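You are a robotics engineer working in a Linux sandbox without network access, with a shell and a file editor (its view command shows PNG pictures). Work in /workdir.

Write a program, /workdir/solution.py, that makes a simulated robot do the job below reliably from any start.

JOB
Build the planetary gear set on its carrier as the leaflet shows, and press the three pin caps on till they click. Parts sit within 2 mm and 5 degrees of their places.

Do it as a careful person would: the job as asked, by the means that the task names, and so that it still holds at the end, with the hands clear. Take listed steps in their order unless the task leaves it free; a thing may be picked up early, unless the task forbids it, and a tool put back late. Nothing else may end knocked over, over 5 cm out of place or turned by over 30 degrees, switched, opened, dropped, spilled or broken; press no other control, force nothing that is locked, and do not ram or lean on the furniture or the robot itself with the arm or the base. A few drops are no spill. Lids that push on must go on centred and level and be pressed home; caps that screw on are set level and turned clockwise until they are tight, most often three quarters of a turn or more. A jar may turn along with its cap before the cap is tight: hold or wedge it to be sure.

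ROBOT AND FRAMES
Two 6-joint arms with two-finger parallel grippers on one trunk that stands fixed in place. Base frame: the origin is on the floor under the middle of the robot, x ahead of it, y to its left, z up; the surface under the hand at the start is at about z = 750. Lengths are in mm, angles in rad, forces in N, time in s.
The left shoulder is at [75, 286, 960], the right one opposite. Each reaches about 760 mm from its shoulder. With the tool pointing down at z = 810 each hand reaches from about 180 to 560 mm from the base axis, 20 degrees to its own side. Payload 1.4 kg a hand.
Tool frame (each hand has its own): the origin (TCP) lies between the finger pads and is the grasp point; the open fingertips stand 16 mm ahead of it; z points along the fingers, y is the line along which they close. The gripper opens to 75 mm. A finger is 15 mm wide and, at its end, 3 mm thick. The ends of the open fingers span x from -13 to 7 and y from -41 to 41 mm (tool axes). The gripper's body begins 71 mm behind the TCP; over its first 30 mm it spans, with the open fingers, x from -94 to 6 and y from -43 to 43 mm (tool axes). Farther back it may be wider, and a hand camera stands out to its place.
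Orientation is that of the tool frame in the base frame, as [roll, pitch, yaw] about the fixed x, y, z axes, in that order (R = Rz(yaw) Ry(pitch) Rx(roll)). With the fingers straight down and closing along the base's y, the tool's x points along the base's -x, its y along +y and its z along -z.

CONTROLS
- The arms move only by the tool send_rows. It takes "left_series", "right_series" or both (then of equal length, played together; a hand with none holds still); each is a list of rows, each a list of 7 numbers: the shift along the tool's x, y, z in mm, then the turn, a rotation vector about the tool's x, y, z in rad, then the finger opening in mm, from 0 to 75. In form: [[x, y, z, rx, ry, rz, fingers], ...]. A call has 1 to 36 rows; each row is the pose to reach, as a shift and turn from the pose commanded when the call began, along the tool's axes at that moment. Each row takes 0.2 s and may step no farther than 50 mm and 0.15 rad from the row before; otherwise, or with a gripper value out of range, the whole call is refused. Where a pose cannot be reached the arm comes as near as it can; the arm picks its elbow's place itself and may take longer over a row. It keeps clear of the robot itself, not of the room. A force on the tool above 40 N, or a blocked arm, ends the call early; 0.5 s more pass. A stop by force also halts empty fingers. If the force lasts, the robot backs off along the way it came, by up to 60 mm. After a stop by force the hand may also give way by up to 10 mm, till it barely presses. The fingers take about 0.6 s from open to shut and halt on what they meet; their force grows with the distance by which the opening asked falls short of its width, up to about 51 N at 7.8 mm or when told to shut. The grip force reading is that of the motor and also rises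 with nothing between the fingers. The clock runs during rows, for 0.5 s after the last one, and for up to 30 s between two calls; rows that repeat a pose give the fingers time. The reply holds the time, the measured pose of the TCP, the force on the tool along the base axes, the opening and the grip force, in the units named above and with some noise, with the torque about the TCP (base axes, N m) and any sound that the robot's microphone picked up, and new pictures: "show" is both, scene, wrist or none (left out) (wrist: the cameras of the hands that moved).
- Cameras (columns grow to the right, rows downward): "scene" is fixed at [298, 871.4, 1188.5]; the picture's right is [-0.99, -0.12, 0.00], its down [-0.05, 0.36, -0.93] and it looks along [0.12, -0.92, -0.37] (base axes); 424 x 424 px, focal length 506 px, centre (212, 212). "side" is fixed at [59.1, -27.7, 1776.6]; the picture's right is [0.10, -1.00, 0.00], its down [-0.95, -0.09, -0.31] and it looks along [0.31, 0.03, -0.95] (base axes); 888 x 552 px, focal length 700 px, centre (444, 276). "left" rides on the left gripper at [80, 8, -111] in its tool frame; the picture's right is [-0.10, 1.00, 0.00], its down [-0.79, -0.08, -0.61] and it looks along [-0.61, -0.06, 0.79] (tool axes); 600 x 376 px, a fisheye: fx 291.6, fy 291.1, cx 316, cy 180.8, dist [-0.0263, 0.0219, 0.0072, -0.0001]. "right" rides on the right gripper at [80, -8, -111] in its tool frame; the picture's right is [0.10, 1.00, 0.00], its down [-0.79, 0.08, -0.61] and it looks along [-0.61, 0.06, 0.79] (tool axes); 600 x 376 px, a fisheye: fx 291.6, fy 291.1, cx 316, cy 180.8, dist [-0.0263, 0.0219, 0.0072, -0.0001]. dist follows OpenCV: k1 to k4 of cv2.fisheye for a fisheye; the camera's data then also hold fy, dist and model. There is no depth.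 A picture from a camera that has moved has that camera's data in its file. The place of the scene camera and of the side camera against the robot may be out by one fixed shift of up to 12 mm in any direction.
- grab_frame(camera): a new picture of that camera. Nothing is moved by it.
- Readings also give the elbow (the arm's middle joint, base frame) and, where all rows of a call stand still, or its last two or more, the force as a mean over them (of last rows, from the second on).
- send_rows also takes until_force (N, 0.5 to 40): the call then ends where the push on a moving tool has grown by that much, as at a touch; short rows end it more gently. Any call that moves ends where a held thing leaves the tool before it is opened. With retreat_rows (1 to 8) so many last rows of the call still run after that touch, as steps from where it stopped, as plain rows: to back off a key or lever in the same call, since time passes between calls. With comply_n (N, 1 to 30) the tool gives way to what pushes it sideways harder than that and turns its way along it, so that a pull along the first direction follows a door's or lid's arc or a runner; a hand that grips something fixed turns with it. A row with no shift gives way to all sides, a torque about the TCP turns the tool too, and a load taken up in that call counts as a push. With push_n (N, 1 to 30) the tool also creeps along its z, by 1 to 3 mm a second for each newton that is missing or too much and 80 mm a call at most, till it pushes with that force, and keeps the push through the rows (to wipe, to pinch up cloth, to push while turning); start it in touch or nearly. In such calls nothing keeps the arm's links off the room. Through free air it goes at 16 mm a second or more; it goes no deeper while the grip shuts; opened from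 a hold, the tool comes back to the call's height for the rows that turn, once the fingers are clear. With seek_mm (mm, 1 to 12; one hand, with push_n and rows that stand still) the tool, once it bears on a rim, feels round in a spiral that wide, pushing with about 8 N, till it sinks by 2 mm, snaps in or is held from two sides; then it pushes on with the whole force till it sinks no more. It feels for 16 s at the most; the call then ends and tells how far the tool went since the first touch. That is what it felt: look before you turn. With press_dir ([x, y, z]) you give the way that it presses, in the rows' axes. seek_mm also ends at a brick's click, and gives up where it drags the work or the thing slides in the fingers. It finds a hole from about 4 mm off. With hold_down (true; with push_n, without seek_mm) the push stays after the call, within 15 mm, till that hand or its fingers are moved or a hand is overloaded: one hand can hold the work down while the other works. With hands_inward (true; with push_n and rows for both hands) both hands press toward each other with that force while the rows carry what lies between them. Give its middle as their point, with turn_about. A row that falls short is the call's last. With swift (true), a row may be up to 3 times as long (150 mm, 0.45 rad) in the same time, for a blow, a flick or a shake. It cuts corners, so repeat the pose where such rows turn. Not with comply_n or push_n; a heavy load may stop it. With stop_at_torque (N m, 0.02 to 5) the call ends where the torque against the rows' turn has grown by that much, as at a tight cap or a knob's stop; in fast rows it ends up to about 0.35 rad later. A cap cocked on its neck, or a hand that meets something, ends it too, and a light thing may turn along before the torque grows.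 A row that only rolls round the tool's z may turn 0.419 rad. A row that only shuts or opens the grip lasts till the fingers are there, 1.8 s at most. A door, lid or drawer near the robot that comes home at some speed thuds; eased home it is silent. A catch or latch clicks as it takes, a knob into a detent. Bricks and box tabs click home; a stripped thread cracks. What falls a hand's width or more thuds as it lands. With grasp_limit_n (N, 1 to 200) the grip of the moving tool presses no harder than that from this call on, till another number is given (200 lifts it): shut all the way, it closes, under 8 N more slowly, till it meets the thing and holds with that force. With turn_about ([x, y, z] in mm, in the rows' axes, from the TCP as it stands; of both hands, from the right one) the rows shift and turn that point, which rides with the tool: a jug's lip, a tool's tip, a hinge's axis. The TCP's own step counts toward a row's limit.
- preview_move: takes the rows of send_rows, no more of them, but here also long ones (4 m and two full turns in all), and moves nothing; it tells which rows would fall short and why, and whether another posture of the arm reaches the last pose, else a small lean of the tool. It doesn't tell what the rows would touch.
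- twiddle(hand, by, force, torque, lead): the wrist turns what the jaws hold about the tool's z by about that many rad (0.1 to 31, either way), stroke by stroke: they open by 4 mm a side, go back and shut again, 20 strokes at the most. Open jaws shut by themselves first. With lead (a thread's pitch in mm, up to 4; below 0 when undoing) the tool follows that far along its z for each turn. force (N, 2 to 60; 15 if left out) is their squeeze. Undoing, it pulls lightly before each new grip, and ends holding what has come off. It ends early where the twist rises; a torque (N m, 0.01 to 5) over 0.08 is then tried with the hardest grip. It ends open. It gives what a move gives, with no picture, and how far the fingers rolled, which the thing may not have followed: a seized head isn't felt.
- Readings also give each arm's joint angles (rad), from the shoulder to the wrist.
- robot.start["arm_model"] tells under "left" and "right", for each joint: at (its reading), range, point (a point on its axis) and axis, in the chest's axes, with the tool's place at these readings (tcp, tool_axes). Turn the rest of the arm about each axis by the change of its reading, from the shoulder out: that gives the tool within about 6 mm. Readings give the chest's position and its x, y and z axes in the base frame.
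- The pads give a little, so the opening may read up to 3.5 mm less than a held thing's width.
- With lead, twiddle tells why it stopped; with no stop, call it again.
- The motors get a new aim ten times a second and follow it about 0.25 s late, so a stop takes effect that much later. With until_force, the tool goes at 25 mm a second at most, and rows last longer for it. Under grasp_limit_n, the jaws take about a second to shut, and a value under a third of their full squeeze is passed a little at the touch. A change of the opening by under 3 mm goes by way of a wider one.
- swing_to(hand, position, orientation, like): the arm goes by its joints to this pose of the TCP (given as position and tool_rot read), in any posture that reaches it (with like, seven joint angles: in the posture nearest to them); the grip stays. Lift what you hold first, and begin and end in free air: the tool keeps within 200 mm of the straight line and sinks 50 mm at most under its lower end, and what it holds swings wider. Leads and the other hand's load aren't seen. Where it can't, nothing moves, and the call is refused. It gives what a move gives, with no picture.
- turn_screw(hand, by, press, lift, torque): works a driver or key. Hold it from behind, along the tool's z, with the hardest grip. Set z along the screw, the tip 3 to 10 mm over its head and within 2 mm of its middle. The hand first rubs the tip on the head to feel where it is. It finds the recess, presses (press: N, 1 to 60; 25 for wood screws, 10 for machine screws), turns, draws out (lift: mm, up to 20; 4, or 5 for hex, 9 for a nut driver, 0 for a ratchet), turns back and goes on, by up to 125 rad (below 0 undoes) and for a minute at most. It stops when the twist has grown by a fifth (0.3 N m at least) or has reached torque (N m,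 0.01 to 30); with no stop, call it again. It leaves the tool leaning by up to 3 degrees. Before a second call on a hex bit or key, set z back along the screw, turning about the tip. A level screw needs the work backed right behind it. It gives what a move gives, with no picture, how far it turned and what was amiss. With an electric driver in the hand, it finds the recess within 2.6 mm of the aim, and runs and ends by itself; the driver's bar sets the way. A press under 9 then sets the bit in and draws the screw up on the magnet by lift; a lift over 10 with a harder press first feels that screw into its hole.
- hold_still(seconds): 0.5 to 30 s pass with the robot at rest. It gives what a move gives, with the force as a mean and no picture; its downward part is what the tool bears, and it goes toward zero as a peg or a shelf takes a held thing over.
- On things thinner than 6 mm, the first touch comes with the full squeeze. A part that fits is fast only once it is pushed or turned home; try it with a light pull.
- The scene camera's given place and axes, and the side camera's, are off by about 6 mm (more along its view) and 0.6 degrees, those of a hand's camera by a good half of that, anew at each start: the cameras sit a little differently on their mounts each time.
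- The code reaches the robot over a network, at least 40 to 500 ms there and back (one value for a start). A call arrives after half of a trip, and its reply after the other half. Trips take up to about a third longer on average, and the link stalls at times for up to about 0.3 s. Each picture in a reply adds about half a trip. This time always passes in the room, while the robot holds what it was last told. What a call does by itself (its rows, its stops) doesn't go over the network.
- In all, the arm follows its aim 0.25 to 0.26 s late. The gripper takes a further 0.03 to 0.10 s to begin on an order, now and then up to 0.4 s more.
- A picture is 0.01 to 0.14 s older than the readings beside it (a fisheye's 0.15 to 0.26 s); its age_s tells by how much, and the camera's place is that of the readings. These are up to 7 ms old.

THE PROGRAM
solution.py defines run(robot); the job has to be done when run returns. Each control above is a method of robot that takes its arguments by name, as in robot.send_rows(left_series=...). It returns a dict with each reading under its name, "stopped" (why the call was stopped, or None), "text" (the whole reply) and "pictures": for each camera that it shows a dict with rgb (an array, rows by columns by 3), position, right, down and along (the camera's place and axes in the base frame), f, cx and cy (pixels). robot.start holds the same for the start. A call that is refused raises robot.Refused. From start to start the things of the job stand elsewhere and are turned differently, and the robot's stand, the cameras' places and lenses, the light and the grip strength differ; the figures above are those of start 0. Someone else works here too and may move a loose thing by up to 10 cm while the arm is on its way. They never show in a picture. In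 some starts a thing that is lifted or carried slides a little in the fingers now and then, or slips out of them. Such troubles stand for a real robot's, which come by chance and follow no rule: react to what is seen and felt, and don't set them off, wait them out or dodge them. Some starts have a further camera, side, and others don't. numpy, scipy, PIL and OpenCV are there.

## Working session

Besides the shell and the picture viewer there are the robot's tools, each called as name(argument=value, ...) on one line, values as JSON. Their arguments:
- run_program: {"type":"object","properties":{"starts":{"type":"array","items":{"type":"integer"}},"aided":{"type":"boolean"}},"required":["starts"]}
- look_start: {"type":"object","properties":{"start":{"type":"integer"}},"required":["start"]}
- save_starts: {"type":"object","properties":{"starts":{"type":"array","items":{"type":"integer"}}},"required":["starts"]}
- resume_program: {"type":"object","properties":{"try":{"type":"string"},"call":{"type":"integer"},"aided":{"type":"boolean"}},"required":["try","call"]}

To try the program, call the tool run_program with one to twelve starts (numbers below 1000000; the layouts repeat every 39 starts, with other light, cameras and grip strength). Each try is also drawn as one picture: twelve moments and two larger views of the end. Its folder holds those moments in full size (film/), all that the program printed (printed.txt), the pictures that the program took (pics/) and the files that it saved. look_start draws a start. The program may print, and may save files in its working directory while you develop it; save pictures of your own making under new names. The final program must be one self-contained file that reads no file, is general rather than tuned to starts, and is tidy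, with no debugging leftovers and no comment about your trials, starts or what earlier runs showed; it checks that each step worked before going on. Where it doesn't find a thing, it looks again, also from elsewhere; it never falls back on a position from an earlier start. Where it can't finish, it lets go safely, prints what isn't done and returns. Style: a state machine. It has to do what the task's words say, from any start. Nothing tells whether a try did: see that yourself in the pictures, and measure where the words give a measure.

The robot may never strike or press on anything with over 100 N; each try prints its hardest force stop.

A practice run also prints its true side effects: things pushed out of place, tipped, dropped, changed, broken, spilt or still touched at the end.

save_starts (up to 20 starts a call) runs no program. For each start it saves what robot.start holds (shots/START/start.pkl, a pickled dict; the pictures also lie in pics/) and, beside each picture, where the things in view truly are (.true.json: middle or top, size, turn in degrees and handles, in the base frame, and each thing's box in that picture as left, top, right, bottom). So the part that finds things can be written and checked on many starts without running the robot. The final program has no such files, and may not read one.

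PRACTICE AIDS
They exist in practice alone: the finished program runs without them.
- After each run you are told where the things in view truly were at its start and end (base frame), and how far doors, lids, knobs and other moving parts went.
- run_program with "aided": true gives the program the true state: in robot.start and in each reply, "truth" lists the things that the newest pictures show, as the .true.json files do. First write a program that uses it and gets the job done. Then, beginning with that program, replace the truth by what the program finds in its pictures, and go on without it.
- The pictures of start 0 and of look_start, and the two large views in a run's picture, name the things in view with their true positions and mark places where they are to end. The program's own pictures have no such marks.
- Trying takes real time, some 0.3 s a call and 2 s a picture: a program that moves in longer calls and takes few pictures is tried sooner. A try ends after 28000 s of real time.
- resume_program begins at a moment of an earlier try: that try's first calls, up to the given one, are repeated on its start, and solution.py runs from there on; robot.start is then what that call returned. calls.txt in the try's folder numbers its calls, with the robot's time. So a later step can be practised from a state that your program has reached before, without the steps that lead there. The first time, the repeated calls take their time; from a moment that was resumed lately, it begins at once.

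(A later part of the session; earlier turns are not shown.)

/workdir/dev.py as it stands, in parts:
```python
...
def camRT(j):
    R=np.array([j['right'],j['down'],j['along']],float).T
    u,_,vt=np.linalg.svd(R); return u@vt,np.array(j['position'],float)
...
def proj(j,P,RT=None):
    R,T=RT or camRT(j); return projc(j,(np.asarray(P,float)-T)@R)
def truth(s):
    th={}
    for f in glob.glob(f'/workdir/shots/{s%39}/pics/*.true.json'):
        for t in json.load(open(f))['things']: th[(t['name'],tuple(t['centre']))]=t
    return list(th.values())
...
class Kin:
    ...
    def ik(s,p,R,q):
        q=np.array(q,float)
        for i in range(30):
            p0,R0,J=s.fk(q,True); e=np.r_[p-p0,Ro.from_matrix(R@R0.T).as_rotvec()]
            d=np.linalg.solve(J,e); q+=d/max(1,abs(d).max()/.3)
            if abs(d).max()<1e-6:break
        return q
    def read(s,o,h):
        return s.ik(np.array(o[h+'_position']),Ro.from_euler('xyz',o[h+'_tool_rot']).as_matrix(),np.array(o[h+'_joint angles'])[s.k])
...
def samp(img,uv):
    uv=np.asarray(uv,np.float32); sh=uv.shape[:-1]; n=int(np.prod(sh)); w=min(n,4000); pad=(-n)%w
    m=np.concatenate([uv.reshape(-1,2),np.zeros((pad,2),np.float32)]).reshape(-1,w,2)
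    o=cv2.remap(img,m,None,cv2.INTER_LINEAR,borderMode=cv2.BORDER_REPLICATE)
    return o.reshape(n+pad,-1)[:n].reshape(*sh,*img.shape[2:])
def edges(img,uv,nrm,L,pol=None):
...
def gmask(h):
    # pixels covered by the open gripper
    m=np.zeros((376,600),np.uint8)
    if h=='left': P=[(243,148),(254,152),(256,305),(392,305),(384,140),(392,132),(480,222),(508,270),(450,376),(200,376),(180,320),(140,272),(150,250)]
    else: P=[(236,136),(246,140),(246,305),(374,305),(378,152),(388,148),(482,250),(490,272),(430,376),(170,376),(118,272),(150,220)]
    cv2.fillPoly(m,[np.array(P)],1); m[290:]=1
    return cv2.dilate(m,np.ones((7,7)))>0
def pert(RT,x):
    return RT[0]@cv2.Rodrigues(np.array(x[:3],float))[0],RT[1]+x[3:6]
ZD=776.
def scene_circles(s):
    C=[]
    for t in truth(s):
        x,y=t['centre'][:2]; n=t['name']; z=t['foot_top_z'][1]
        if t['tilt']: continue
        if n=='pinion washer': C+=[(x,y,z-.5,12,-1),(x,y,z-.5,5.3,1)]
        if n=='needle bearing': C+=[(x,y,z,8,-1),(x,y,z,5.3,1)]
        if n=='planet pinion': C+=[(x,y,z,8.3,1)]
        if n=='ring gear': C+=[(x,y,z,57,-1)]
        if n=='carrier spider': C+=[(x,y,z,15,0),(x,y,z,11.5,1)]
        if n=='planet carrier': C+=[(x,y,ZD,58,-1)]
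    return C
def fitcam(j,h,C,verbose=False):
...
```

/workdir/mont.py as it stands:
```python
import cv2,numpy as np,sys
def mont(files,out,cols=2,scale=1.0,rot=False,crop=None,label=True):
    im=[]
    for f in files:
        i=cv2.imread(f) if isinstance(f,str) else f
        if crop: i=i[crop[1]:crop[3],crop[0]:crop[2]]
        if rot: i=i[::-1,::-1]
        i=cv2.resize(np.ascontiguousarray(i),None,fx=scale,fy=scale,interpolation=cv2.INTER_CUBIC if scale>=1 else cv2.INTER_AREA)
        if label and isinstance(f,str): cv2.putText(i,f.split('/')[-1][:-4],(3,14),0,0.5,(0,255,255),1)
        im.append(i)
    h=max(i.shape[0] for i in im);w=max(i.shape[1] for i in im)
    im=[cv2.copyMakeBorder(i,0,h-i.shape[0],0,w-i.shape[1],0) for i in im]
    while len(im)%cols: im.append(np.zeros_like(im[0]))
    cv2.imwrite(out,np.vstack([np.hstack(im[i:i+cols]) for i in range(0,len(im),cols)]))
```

```bash
cd /workdir; sed -n 3,7p runs/005_start11/printed.txt; cat > /tmp/b.py <<'E'
from dev import *
np.set_printoptions(precision=2,suppress=True,linewidth=200)
L=pickle.load(open('runs/005_start11/log.pkl','rb'));st=pickle.load(open(f'shots/11/start.pkl','rb'));K=Kin(st,'left')
C=scene_circles(11);q0=None
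for i,l in enumerate(L[2:133],2):
    o=l['o'];q=K.read(o,'left');qc=K.ik(l['p'],l['R'],q)
    if q0 is None:q0=qc
    if not o['pictures']: continue
    j=o['pictures']['left'];RT,med,n,sd,uv=fitcam(j,'left',C); R0,T0=camRT(j);dR=RT[0]@R0.T
    dp=RT[1]+dR@(o['left_position']-T0)-o['left_position']
    print(i,l['tag'],l['p']-[400,10,850],o['left_position']-l['p'],'qc',np.round((qc-q0)*1e3).astype(int),'q-qc',np.round((q-qc)*1e3).astype(int),'true-read',dp,np.degrees(Ro.from_matrix(dR).as_rotvec()))
E
python3 - < /tmp/b.py; python3 -c "
from dev import *
L=pickle.load(open('runs/005_start11/log.pkl','rb'))
P=[(i,l['o']['pictures'][l['h']]['rgb'][...,::-1]) for i,l in enumerate(L) if l['o']['pictures']]
print([p[0] for p in P][-13:])
mont([p[1][:190,190:440] for p in P[-8:]],'v/a.png',2,3.4,True)
mont([p[1][100:330,120:510] for p in P[-13:-8]],'v/b.png',2,2.2,True)
"
```

```text
2 p0 left cmd [400.  10. 850.] err [-0.4 -2.3  3.6] [-0.04 -0.32 -0.01] F [0.9, -1.2, 0.2] w 75.0 0.1 None
[399.6, 7.8, 853.4] [3.139, 0.155, 2.541] [0.5, -0.3, 0.8]
[399.6, 7.9, 853.3] [3.139, 0.155, 2.541] [0.4, -0.1, 1.7]
[399.5, 8.1, 853.2] [3.139, 0.155, 2.541] [0.4, -0.3, 0.4]
3 ax0 left cmd [401.25  10.   850.  ] err [-1.1 -1.6  3. ] [-0.04 -0.32 -0.01] F [-0.3, -0.5, -0.6] w 75.0 0.0 None
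2 p0 [0. 0. 0.] [-0.4 -2.3  3.6] qc [0 0 0 0 0 0] q-qc [ 5 -3 -9  8  4  5] true-read [ 3.47  8.28 -2.23] [ 3.03  1.37 -2.77]
4 ax0 [2.5 0.  0. ] [-1.8 -0.1  2.1] qc [ -3   9 -15   6  -1  -3] q-qc [  3 -10   9  -1   2   3] true-read [ 1.94  9.01 -2.96] [ 2.41  0.22 -2.82]
6 ax0 [5. 0. 0.] [-1.3 -1.5  1.8] qc [ -7  17 -30  13  -1  -7] q-qc [ 5 -9  9 -6  3  4] true-read [ 1.88  9.17 -3.17] [ 2.29  0.15 -2.84]
8 ax0 [7.5 0.  0. ] [-1.5 -1.4  1.3] qc [-10  26 -46  20  -2 -10] q-qc [ 6 -9 10 -7  5  5] true-read [ 1.96  8.99 -3.03] [ 2.38  0.16 -2.84]
10 ax0 [10.  0.  0.] [-0.8 -1.5  0.7] qc [-14  35 -62  27  -2 -13] q-qc [ 5 -5  7 -7  5  4] true-read [ 1.68  9.36 -3.23] [ 2.32  0.19 -2.81]
12 ax0 [7.5 0.  0. ] [ 0.8 -1.4  0.5] qc [-10  26 -46  20  -2 -10] q-qc [ 3  2 -6  0  4  2] true-read [ 2.01  9.48 -3.73] [ 2.38  0.12 -2.79]
14 ax0 [5. 0. 0.] [-0.8  0.9 -2.4] qc [ -7  17 -30  13  -1  -7] q-qc [ 1  5  1  1  5 -1] true-read [ 4.21  9.49 -2.69] [ 3.02  1.47 -2.65]
16 ax0 [2.5 0.  0. ] [-0.2  0.7 -2.9] qc [ -3   9 -15   6  -1  -3] q-qc [ 0  8 -2  1  3 -2] true-read [ 4.5  10.36 -2.88] [ 3.01  1.5  -2.51]
18 ax0 [0. 0. 0.] [ 0.5  1.4 -2.2] qc [0 0 0 0 0 0] q-qc [-2  8 -4  4  3 -2] true-read [ 4.65 10.17 -2.62] [ 3.01  1.49 -2.51]
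20 ax0 [-2.5  0.   0. ] [ 1.5  1.  -2.2] qc [ 3 -8 15 -6  1  3] q-qc [ -3  12 -12   7   2  -3] true-read [ 4.62 10.18 -2.48] [ 3.03  1.42 -2.51]
22 ax0 [-5.  0.  0.] [ 0.3  1.4 -2.2] qc [  7 -17  29 -12   1   7] q-qc [-2  7 -3  3  2 -3] true-read [ 4.91 10.35 -2.56] [ 3.03  1.44 -2.51]
24 ax0 [-7.5  0.   0. ] [ 0.4  1.7 -2.2] qc [ 11 -25  44 -19   2  10] q-qc [-2  6 -2  3  2 -4] true-read [ 4.54 10.27 -2.82] [ 3.    1.35 -2.47]
26 ax0 [-10.   0.   0.] [ 0.2  1.1 -2.9] qc [ 14 -33  58 -24   2  14] q-qc [-2 10 -5  4  0 -3] true-read [ 4.94 10.25 -2.63] [ 3.06  1.51 -2.55]
28 ax0 [-7.5  0.   0. ] [-2.   1.4 -3. ] qc [ 11 -25  44 -19   2  10] q-qc [ 1  2  9 -2  1  0] true-read [ 4.36  9.68 -2.49] [ 3.04  1.4  -2.6 ]
30 ax0 [-5.  0.  0.] [-1.2  0.4  0.1] qc [  7 -17  29 -12   1   7] q-qc [ 2 -7 12 -7  2  3] true-read [ 3.86  8.79 -2.52] [ 3.02  1.35 -2.66]
32 ax0 [-2.5  0.   0. ] [-0.4 -0.8  0.9] qc [ 3 -8 15 -6  1  3] q-qc [ 3 -6  7 -7  3  2] true-read [ 1.43  9.2  -3.19] [ 2.42  0.1  -2.85]
34 ax0 [0. 0. 0.] [-0.3 -1.4  1.9] qc [0 0 0 0 0 0] q-qc [ 4 -6  3 -4  3  3] true-read [ 1.88  9.04 -3.25] [ 2.38  0.11 -2.8 ]
36 ax1 [0.  2.5 0. ] [-1.  -1.4 -0.1] qc [-4 -7 13 -5 -1 -4] q-qc [ 5  1 -2  1  4  4] true-read [ 2.28  9.13 -3.54] [ 2.45  0.38 -2.89]
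38 ax1 [0. 5. 0.] [-1.1 -0.4 -2.3] qc [ -8 -14  25 -11  -1  -8] q-qc [ 3  8 -4  3  3  3] true-read [ 3.12  8.03 -2.18] [ 2.97  1.4  -2.76]
40 ax1 [0.  7.5 0. ] [-2.  -0.7 -1.9] qc [-12 -21  37 -16  -2 -12] q-qc [ 6  5 -1  3  6  5] true-read [ 3.28  8.19 -2.51] [ 2.97  1.37 -2.71]
42 ax1 [ 0. 10.  0.] [-1.3 -1.1 -2.2] qc [-17 -28  49 -21  -2 -16] q-qc [ 5  9 -6  5  6  5] true-read [ 3.52  8.46 -2.55] [ 3.04  1.54 -2.78]
44 ax1 [0.  7.5 0. ] [-1.6  0.9 -2.2] qc [-12 -21  37 -16  -2 -12] q-qc [3 2 5 0 5 2] true-read [ 3.74  8.99 -2.2 ] [ 3.03  1.42 -2.67]
46 ax1 [0. 5. 0.] [-0.2  0.7  0.1] qc [ -8 -14  25 -11  -1  -8] q-qc [ 1 -4  7 -5  4 -1] true-read [ 3.03 10.26 -3.5 ] [ 2.32  0.25 -2.68]
48 ax1 [0.  2.5 0. ] [0.6 1.3 1.1] qc [-4 -7 13 -5 -1 -4] q-qc [-1 -8  9 -6  4 -2] true-read [ 3.37 11.21 -3.13] [ 2.32  0.19 -2.56]
50 ax1 [0. 0. 0.] [0.9 1.6 1.6] qc [0 0 0 0 0 0] q-qc [ -2 -10  11  -8   4  -3] true-read [ 3.59 10.89 -3.33] [ 2.36  0.18 -2.57]
52 ax1 [ 0.  -2.5  0. ] [0.4 0.9 1.4] qc [  4   7 -13   6   1   4] q-qc [ -1 -10  12  -9   2  -2] true-read [ 3.53 10.91 -3.48] [ 2.33  0.2  -2.61]
54 ax1 [ 0. -5.  0.] [1.  0.9 2.1] qc [  8  15 -26  11   1   8] q-qc [-2 -9  7 -5  2 -3] true-read [ 3.22 11.15 -2.62] [ 2.39  0.13 -2.56]
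56 ax1 [ 0.  -7.5  0. ] [0.2 1.1 2.5] qc [ 12  22 -39  17   2  12] q-qc [ -1 -12  12  -6   2  -3] true-read [ 3.4  10.89 -3.46] [ 2.38 -0.03 -2.62]
58 ax1 [  0. -10.   0.] [0.6 0.9 1.8] qc [ 16  30 -52  23   2  16] q-qc [-2 -8  7 -4  0 -4] true-read [ 3.29 11.11 -3.53] [ 2.37 -0.04 -2.56]
60 ax1 [ 0.  -7.5  0. ] [-1.   1.1 -0.7] qc [ 12  22 -39  17   2  12] q-qc [ 0 -3  7 -2  1  0] true-read [ 2.8  10.36 -3.69] [ 2.43 -0.03 -2.69]
62 ax1 [ 0. -5.  0.] [-1.   0.2 -1.4] qc [  8  15 -26  11   1   8] q-qc [1 3 1 2 1 3] true-read [ 3.48  8.89 -3.49] [ 3.12  1.54 -2.74]
64 ax1 [ 0.  -2.5  0. ] [-1.3 -0.2 -2.4] qc [  4   7 -13   6   1   4] q-qc [ 3  6 -2  2  3  3] true-read [ 3.36  8.42 -2.6 ] [ 3.05  1.43 -2.79]
66 ax1 [0. 0. 0.] [-1.8 -0.4 -1.9] qc [0 0 0 0 0 0] q-qc [ 4  5 -1  3  3  4] true-read [ 3.29  8.07 -2.42] [ 3.05  1.4  -2.81]
68 ax2 [0.  0.  2.5] [-2.  -0.3 -4.1] qc [ 0 -2 -6  8  0  0] q-qc [ 4  6  6 -5  3  4] true-read [ 3.44  8.23 -2.53] [ 3.06  1.43 -2.8 ]
70 ax2 [0. 0. 5.] [-1.3 -0.4 -4.3] qc [  0  -4 -12  17   0   0] q-qc [ 3  9  2 -4  3  3] true-read [ 3.41  8.3  -2.89] [ 3.02  1.47 -2.78]
72 ax2 [0.  0.  7.5] [-1.5 -0.3 -4.1] qc [  0  -7 -19  25   0   0] q-qc [ 4  7  4 -4  3  3] true-read [ 2.05  9.06 -3.84] [ 2.4   0.26 -2.9 ]
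74 ax2 [ 0.  0. 10.] [-1.4 -0.1 -4. ] qc [  0  -9 -25  34   0   0] q-qc [ 3  7  4 -4  3  3] true-read [ 2.03  9.31 -3.56] [ 2.35  0.24 -2.84]
76 ax2 [0.  0.  7.5] [-1.  -0.5 -1.5] qc [  0  -7 -19  25   0   0] q-qc [ 3  4 -1  1  4  3] true-read [ 2.58  9.5  -3.69] [ 2.36  0.27 -2.81]
78 ax2 [0. 0. 5.] [-1.3  0.1 -1.6] qc [  0  -4 -12  17   0   0] q-qc [3 3 2 1 3 2] true-read [ 1.78  9.11 -3.09] [ 2.44  0.18 -2.83]
80 ax2 [0.  0.  2.5] [-1.4  0.2 -0.4] qc [ 0 -2 -6  8  0  0] q-qc [ 3 -1  4  1  4  2] true-read [ 2.07  9.37 -3.22] [ 2.42  0.31 -2.84]
82 ax2 [0. 0. 0.] [-0.7 -0.8  1.4] qc [0 0 0 0 0 0] q-qc [ 3 -3  0  1  2  2] true-read [ 1.94  9.37 -3.28] [ 2.4   0.06 -2.84]
84 ax2 [ 0.   0.  -2.5] [-0.7 -1.3  1.8] qc [ 0  2  6 -8  0  0] q-qc [ 4 -4  0  0  2  1] true-read [ 2.72  9.85 -3.12] [ 2.41  0.13 -2.78]
86 ax2 [ 0.  0. -5.] [-0.2 -1.3  3.1] qc [  0   5  12 -17   0   0] q-qc [ 3 -5 -4  4  2  2] true-read [ 2.18  9.49 -3.49] [ 2.39  0.11 -2.8 ]
88 ax2 [ 0.   0.  -7.5] [ 0.2 -1.5  4.5] qc [  0   7  18 -25   0   0] q-qc [ 3 -7 -6  6  3  2] true-read [ 2.42  9.37 -3.12] [ 2.42  0.16 -2.74]
90 ax2 [  0.   0. -10.] [ 0.1 -0.9  4.2] qc [  0  10  23 -33   0   0] q-qc [ 2 -7 -6  7  2  1] true-read [ 3.39  8.62 -2.22] [ 3.04  1.35 -2.71]
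92 ax2 [ 0.   0.  -7.5] [-0.1 -1.1  1.8] qc [  0   7  18 -25   0   0] q-qc [ 3 -4  0 -1  2  2] true-read [ 3.66  8.84 -2.37] [ 3.06  1.36 -2.66]
94 ax2 [ 0.  0. -5.] [ 0.  -0.8  0.9] qc [  0   5  12 -17   0   0] q-qc [ 2 -3  1 -2  2  1] true-read [ 3.68  8.68 -2.71] [ 3.06  1.44 -2.73]
96 ax2 [ 0.   0.  -2.5] [-0.6 -0.8 -1.2] qc [ 0  2  6 -8  0  0] q-qc [ 3  1  3 -5  4  3] true-read [ 3.87  8.78 -2.52] [ 3.03  1.36 -2.68]
98 ax2 [0. 0. 0.] [-1.3 -0.1 -2.9] qc [0 0 0 0 0 0] q-qc [ 3  2  8 -7  4  3] true-read [ 3.85  8.49 -2.74] [ 3.03  1.41 -2.73]
100 ret [0. 0. 0.] [0.8 2.8 2.7] qc [0 0 0 0 0 0] q-qc [ -4 -14  13  -5   3  -5] true-read [ 3.6  11.27 -3.39] [ 2.31  0.16 -2.57]
102 ret [0. 0. 0.] [-0.1 -0.8  1. ] qc [0 0 0 0 0 0] q-qc [ 2 -6  7 -7  3  2] true-read [ 2.86 10.16 -3.16] [ 2.4   0.09 -2.66]
104 ret [0. 0. 0.] [-0.3 -1.   2.6] qc [0 0 0 0 0 0] q-qc [  3 -13  13 -11   3   0] true-read [ 4.3   9.66 -2.48] [ 2.99  1.33 -2.53]
106 ret [0. 0. 0.] [ 0.1 -0.2  1.2] qc [0 0 0 0 0 0] q-qc [ 2 -4  2 -2  4 -1] true-read [ 2.68  9.98 -3.32] [ 2.33  0.18 -2.76]
108 ret [0. 0. 0.] [-1.3 -2.3  1.6] qc [0 0 0 0 0 0] q-qc [  7 -11  12 -12   3   4] true-read [ 1.79  8.87 -3.26] [ 2.41 -0.01 -2.82]
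110 ret [0. 0. 0.] [-0.3  2.1 -4.9] qc [0 0 0 0 0 0] q-qc [-2  7  8 -7  3 -1] true-read [ 3.47 10.86 -3.71] [ 2.4   0.25 -2.58]
112 ret [0. 0. 0.] [-2.2 -0.4  1. ] qc [0 0 0 0 0 0] q-qc [  5 -15  21 -13   3   3] true-read [ 2.2   8.91 -3.03] [ 2.46  0.18 -2.84]
114 ret [0. 0. 0.] [-0.4  4.9  0.9] qc [0 0 0 0 0 0] q-qc [ -6 -18  28 -12   3  -7] true-read [ 3.83 11.26 -3.36] [ 2.26  0.16 -2.6 ]
117 dither [0. 0. 0.] [-0.2 -0.6  0.3] qc [0 0 0 0 0 0] q-qc [ 1 -1  1 -2 -1 -1] true-read [ 2.82  9.77 -3.17] [ 2.38  0.13 -2.75]
120 dither [0. 0. 0.] [-0.3 -0.   1.5] qc [0 0 0 0 0 0] q-qc [ 0 -2 -2  4 -1 -1] true-read [ 2.47  9.85 -3.38] [ 2.31  0.16 -2.8 ]
123 dither [ 0. -0.  0.] [-0.9  0.3 -2.2] qc [0 0 0 0 0 0] q-qc [ 1  2  6 -5  1  1] true-read [ 4.17  9.37 -2.87] [ 3.08  1.42 -2.64]
126 dither [0. 0. 0.] [-0.5  0.3  0.8] qc [0 0 0 0 0 0] q-qc [ 2 -3  2  1  4  1] true-read [ 2.89 10.24 -3.45] [ 2.39  0.18 -2.73]
129 dither [ 0. -0.  0.] [-0.4 -0.6  0.1] qc [0 0 0 0 0 0] q-qc [ 2  0 -1  1  2  2] true-read [ 2.83 10.15 -3.46] [ 2.45  0.08 -2.69]
132 dither [ 0. -0.  0.] [ 1.  -0.8  1.2] qc [0 0 0 0 0 0] q-qc [ 0  1 -7  3  1  1] true-read [ 2.7  10.09 -3.48] [ 2.36  0.12 -2.7 ]
[133, 134, 135, 136, 137, 140, 143, 146, 149, 152, 155, 158, 161]
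```

View /workdir/v/a.png

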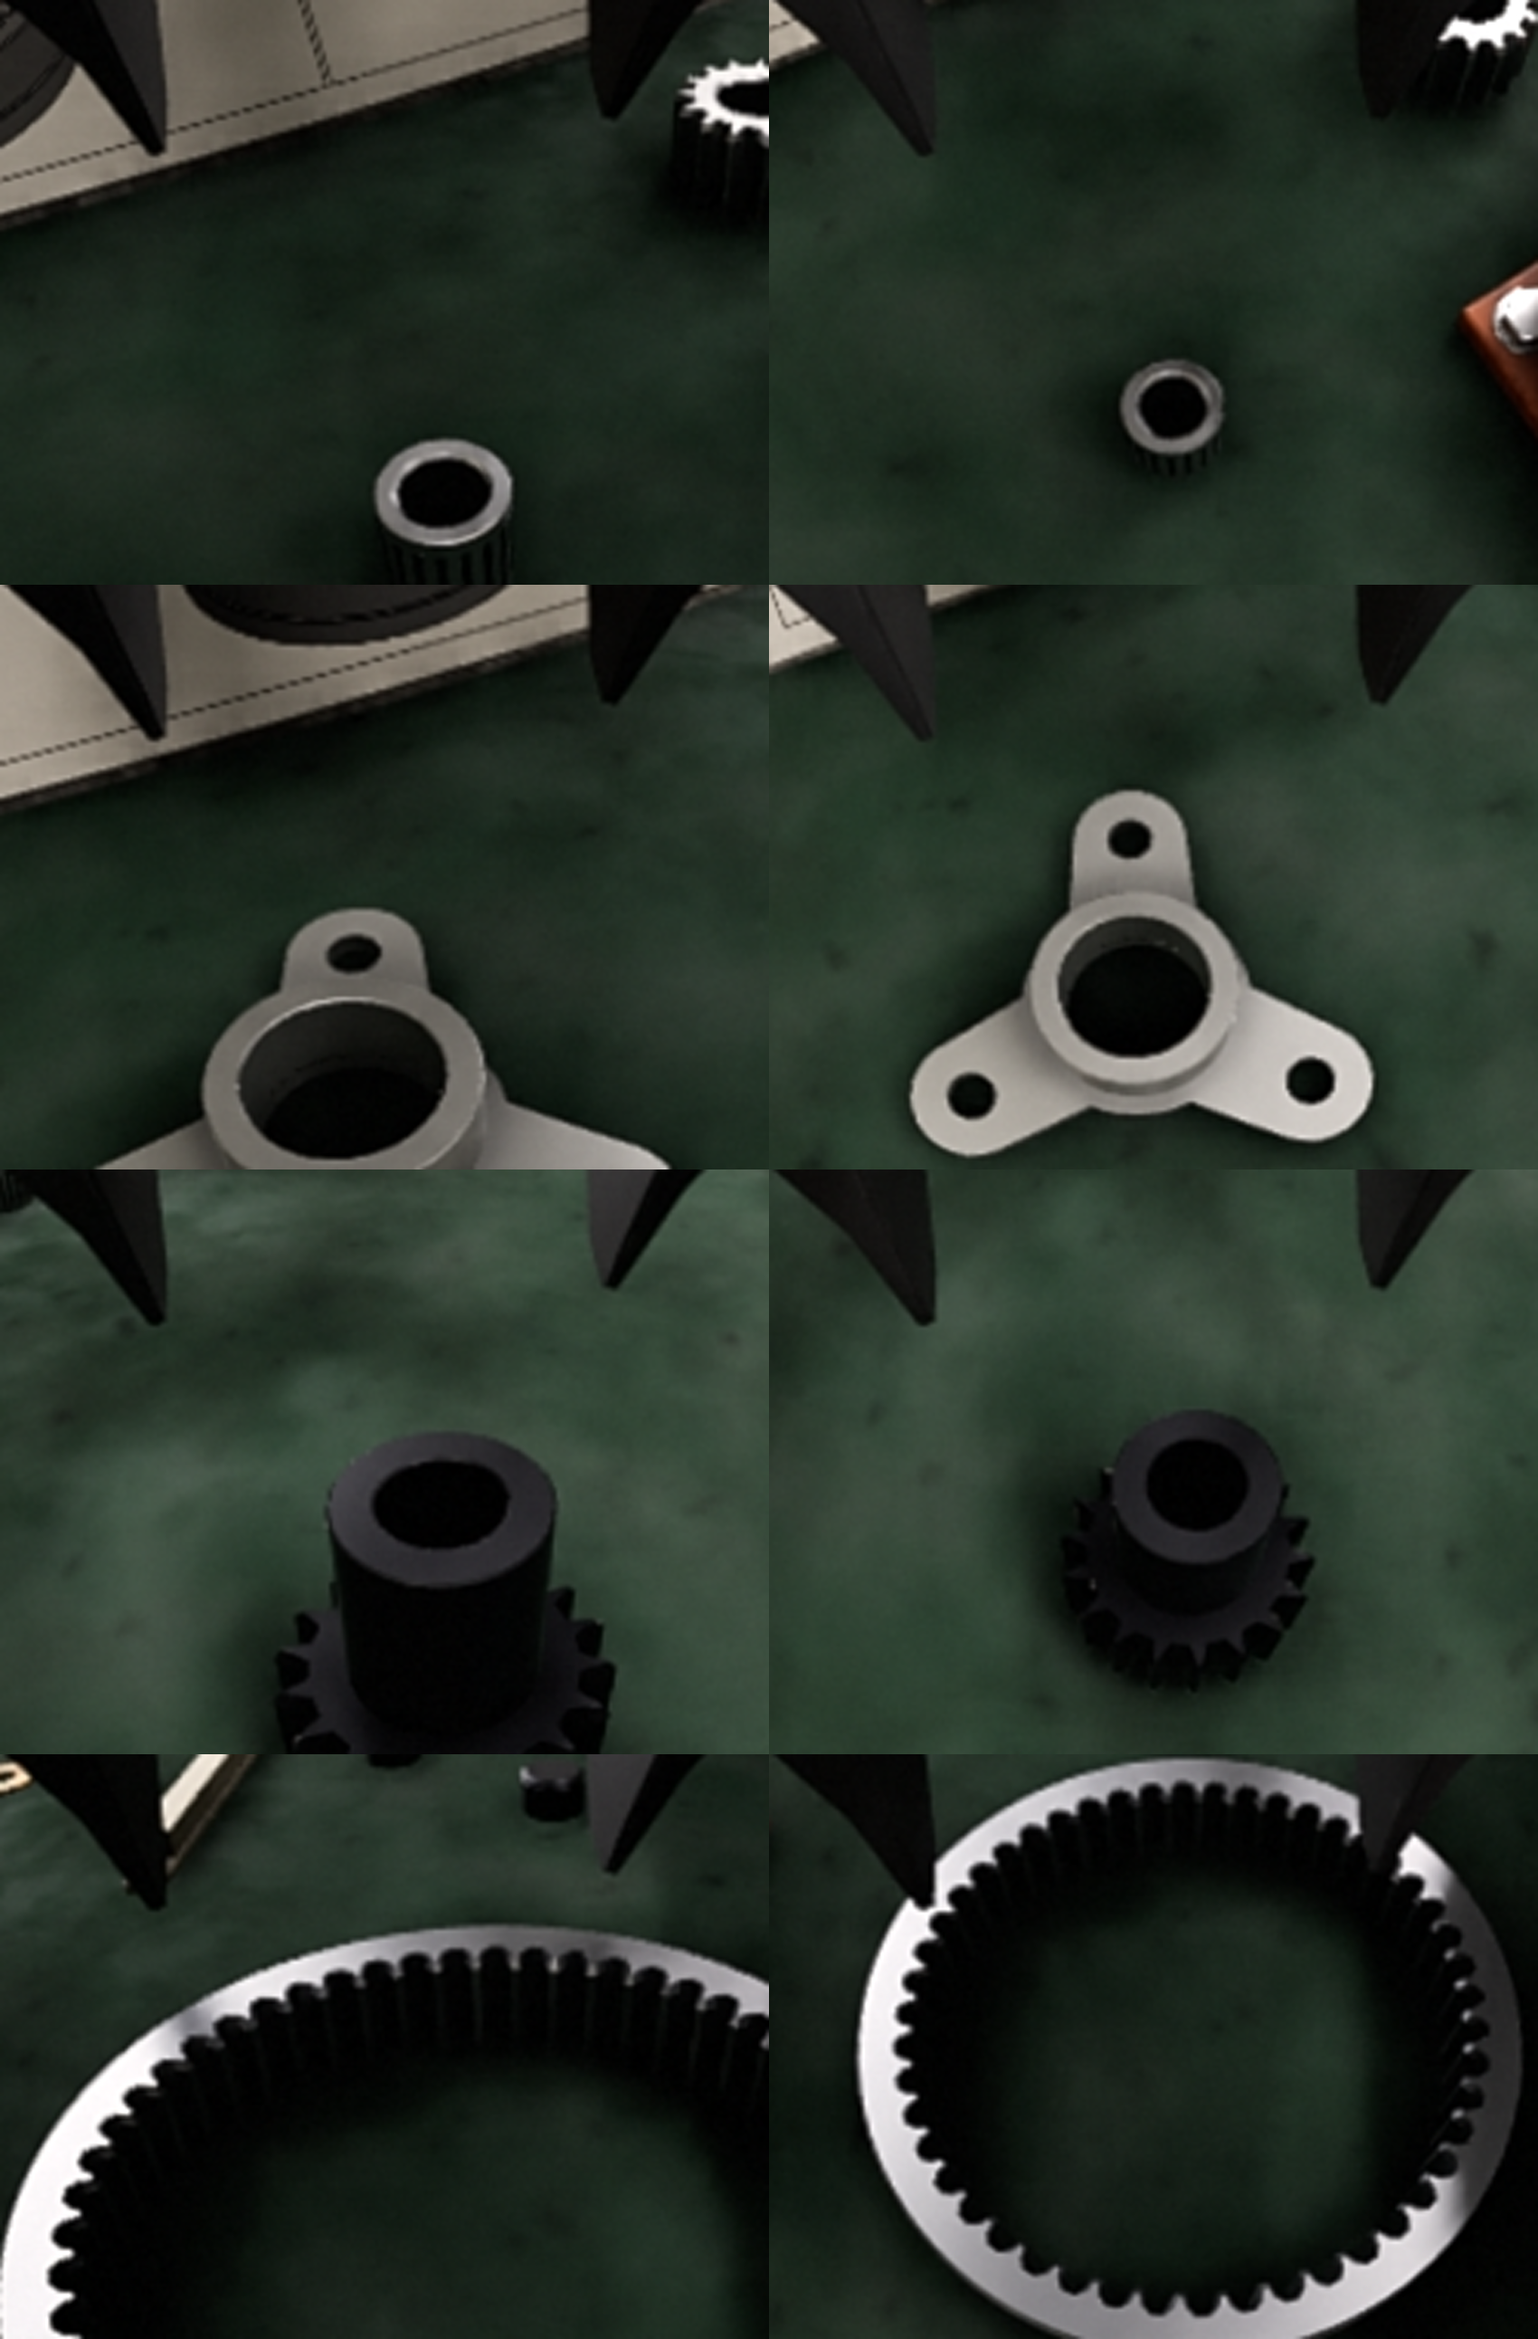

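View /workdir/v/b.png

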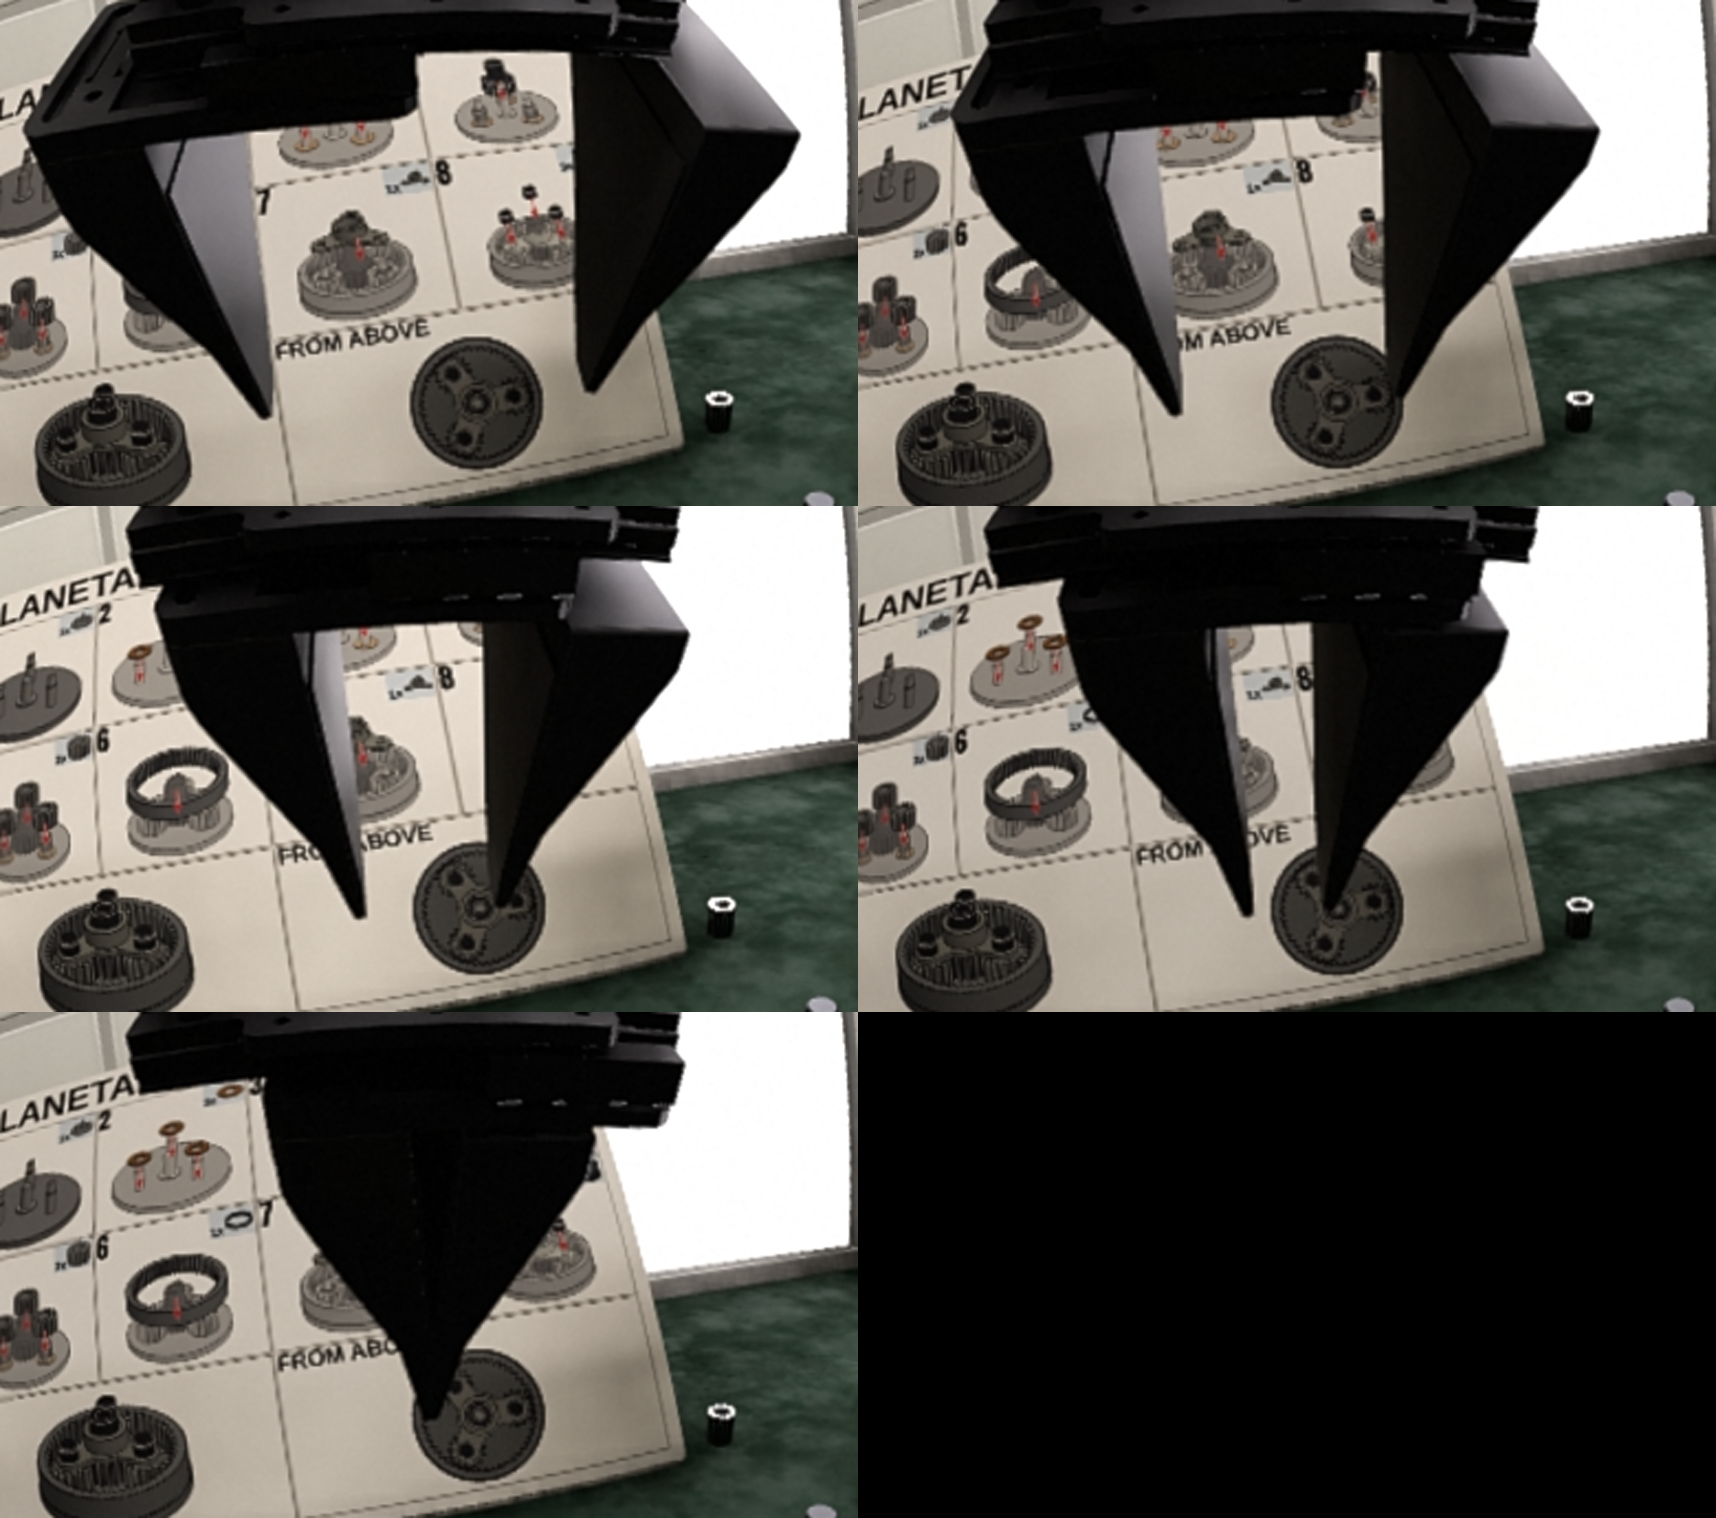

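```bash
cd /workdir; cat > ba.py <<'E'
from dev import *
from scipy.sparse import lil_matrix
L4=pickle.load(open('runs/004_start11/log.pkl','rb'));L5=pickle.load(open('runs/005_start11/log.pkl','rb'))
pics=[(L4[i]['o']['pictures'][L4[i]['h']],L4[i]['h']) for i in [1,3,6,9,12,15,17]+list(range(82,112))]+[(L5[i]['o']['pictures']['left'],'left') for i in (2,10,26,58,74,90)]
G=dict(ZD=776,RD=58,RP=33,A=-90,r1=4,c1=1.3,ZS=799,r2=5,r3=6.5,ZP=806,c3=1.3,r4=11,ZC=778,wo=12,wi=5.3,bo=7.8,bi=5.3,pi=8.3,ro=57,ZT=815)
T=[t for t in truth(11) if t['name'] in('pinion washer','needle bearing','planet pinion','ring gear')]
for i,t in enumerate(T): G[f'x{i}'],G[f'y{i}']=t['centre'][:2]
keys=list(G); g0=np.array([G[k] for k in keys],float)
def model(g,cam):
    g=dict(zip(keys,g)); P=[];N=[];pol=[];occ=[]
    def circle(x,y,z,r,p,n,part=None):
        a=np.arange(n)*2*np.pi/n+np.arctan2(cam[1]-y,cam[0]-x)
        if part=='near': a=a[np.cos(a-a[0])>.2]
        if part=='far': a=a[np.cos(a-a[0])<-.2]
        u=np.stack([np.cos(a),np.sin(a),0*a],1); P.append([x,y,z]+r*u);N.append(np.cross([0,0,1],u));pol.extend([p]*len(a))
    def side(x,y,z0,z1,r,n):
        d=np.hypot(cam[0]-x,cam[1]-y);a0=np.arctan2(cam[1]-y,cam[0]-x)
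        for s in(-1,1):
            a=a0+s*np.arccos(min(1,r/d)); P.append(np.stack([np.full(n,x+r*np.cos(a)),np.full(n,y+r*np.sin(a)),np.linspace(z0,z1,n)],1));N.append(np.tile([0,0,-s],(n,1)));pol.extend([0]*n)
    circle(395,15,g['ZD'],g['RD'],-1,150)
    for k in range(3):
        a=np.radians(g['A']+120*k);x=395+g['RP']*np.cos(a);y=15+g['RP']*np.sin(a)
        circle(x,y,g['ZT'],g['r1']-g['c1'],0,10); side(x,y,g['ZS']+2,812,g['r1'],6); side(x,y,g['ZD']+2,g['ZS']-2,g['r2'],8); circle(x,y,g['ZD'],g['r2'],1,14,'near'); circle(x,y,g['ZS']-.5,g['r2'],0,14,'near')
        circle(x,y,g['ZT']-g['c1'],g['r1'],0,14,'near')
        occ+=[(x,y,g['r1']-.8,814),(x,y,g['r2']-.8,g['ZS']-1)]
    circle(395,15,g['ZP'],g['r3']-g['c3'],0,14);circle(395,15,g['ZP']-g['c3'],g['r3'],0,14,'near');side(395,15,g['ZC']+2,g['ZP']-3,g['r3'],8);circle(395,15,g['ZC'],g['r4'],0,24);occ.append((395,15,g['r3']-.8,g['ZP']-1));occ.append((395,15,57,g['ZD']-1))
    for i,t in enumerate(T):
        x,y=g[f'x{i}'],g[f'y{i}'];n=t['name']
        if n=='pinion washer': circle(x,y,752,g['wo'],-1,30,'far');circle(x,y,750.3,g['wo'],-1,30,'near');circle(x,y,752,g['wi'],1,16,'near');circle(x,y,750.3,g['wi'],1,16,'far')
        if n=='needle bearing': circle(x,y,770,g['bo'],-1,20);circle(x,y,769.5,g['bi'],1,16)
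        if n=='planet pinion': circle(x,y,769.5,g['pi'],1,20)
        if n=='ring gear': circle(x,y,769,g['ro'],-1,120)
    return np.vstack(P),np.vstack(N),np.array(pol),occ
def hidden(P,cam,occ,grow=0):
    h=np.zeros(len(P),bool);d=cam-P
    for x,y,r,z in occ:
        tm=np.clip((z-P[:,2])/d[:,2],0,1);w=np.array([x,y])-P[:,:2]
        t=np.clip((w*d[:,:2]).sum(1)/(d[:,:2]**2).sum(1),0,tm)
        h|=(P[:,2]<z)&(np.linalg.norm(w-t[:,None]*d[:,:2],axis=1)<r+np.where(np.linalg.norm(w,axis=1)>r+3,grow,0))
    return h
if __name__=='__main__':
    C=scene_circles(11);RT=[fitcam(j,h,C)[0] for j,h in pics];g=g0.copy()
    for Ls in (6,5,4,3,3,2,2,2,1.5,1.5):
        ng=len(g);H=np.zeros((ng+6*len(pics),)*2);b=np.zeros(len(H));allr=[];ims=[]
        for k,(j,h) in enumerate(pics):
            cam=RT[k][1];P,N,pol,occ=model(g,cam);uv=proj(j,P,RT[k]);tg=proj(j,P+.1*N,RT[k])-uv;n=np.stack([-tg[:,1],tg[:,0]],1);n/=np.linalg.norm(n,axis=1)[:,None]
            v=(uv[:,0]>20)&(uv[:,0]<580)&(uv[:,1]>4)&(uv[:,1]<370)&(samp(gmask(h).astype(np.float32),uv)<.1)&(np.linalg.norm(P-cam,axis=1)<350)&(np.hypot(uv[:,0]-316,uv[:,1]-181)<295)&~hidden(P,cam,occ,2)
            d,w=edges(j['rgb'].astype(np.float32),uv[v],n[v],Ls,pol[v]);w=(w>15)/(1+(d/(Ls/4))**2)
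            J=np.zeros((v.sum(),len(H)))
            for i in range(ng):
                e=g.copy();e[i]+=.01;J[:,i]=((proj(j,model(e,cam)[0][v],RT[k])-uv[v])*n[v]).sum(1)/.01
            for i in range(6):
                e=np.zeros(6);e[i]=1e-4;J[:,ng+6*k+i]=((proj(j,P[v],pert(RT[k],e))-uv[v])*n[v]).sum(1)/1e-4
            H+=J.T@(J*w[:,None]);b+=J.T@(w*d);allr+=list(d[w>0])
            im=cv2.resize(j['rgb'][...,::-1],None,fx=3,fy=3,interpolation=cv2.INTER_CUBIC)
            for u in uv[v]: cv2.circle(im,tuple(int(round(x*3+1)) for x in u),1,(255,0,255),-1)
            ims.append(im)
        pr=np.array([10 if k[0] in'xy' else 1e4 if k in('ZT',) else .1 for k in keys]);H[:ng,:ng]+=np.diag(pr);b[:ng]+=pr*(g0-g);H+=np.eye(len(H))*1e-4
        x=np.linalg.solve(H,b);g+=x[:ng];RT=[pert(r,x[ng+6*k:ng+6*k+6]) for k,r in enumerate(RT)]
        print(Ls,np.median(np.abs(allr)),{k:round(float(v),2) for k,v in zip(keys,g) if k[0] not in 'xy'})
    print((g-g0)[20:]);pickle.dump((g,RT),open('/tmp/ba.pkl','wb'))
    mont([i[:600,500:1350] for i in ims[1:7]],'v/a.png',2,1,True)
E
time python3 ba.py | tail -4
```

```text
2 0.19295413047075272 {'ZD': 779.91, 'RD': 58.2, 'RP': 33.18, 'A': -90.16, 'r1': 3.93, 'c1': 1.17, 'ZS': 802.66, 'r2': 4.84, 'r3': 5.96, 'ZP': 806.19, 'c3': 1.47, 'r4': 10.86, 'ZC': 781.6, 'wo': 11.61, 'wi': 5.56, 'bo': 8.02, 'bi': 4.95, 'pi': 8.1, 'ro': 56.8, 'ZT': 815.0}
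1.5 0.1658477485179901 {'ZD': 779.92, 'RD': 58.19, 'RP': 33.16, 'A': -90.16, 'r1': 3.96, 'c1': 1.2, 'ZS': 802.56, 'r2': 4.85, 'r3': 5.97, 'ZP': 806.2, 'c3': 1.49, 'r4': 10.85, 'ZC': 781.62, 'wo': 11.61, 'wi': 5.56, 'bo': 8.02, 'bi': 4.94, 'pi': 8.1, 'ro': 56.78, 'ZT': 815.0}
1.5 0.16466212272644043 {'ZD': 779.94, 'RD': 58.18, 'RP': 33.16, 'A': -90.15, 'r1': 3.97, 'c1': 1.22, 'ZS': 802.5, 'r2': 4.87, 'r3': 5.97, 'ZP': 806.22, 'c3': 1.51, 'r4': 10.83, 'ZC': 781.62, 'wo': 11.61, 'wi': 5.56, 'bo': 8.02, 'bi': 4.95, 'pi': 8.09, 'ro': 56.78, 'ZT': 815.0}
[-0.24  0.04 -0.43  0.62 -0.44  0.06  0.18 -0.18 -0.16 -0.07 -0.06  0.13 -0.1   0.1  -0.19 -0.37  0.21 -0.29 -0.33 -0.15]
real	0m47.766s
user	1m18.804s
sys	0m1.094s
```

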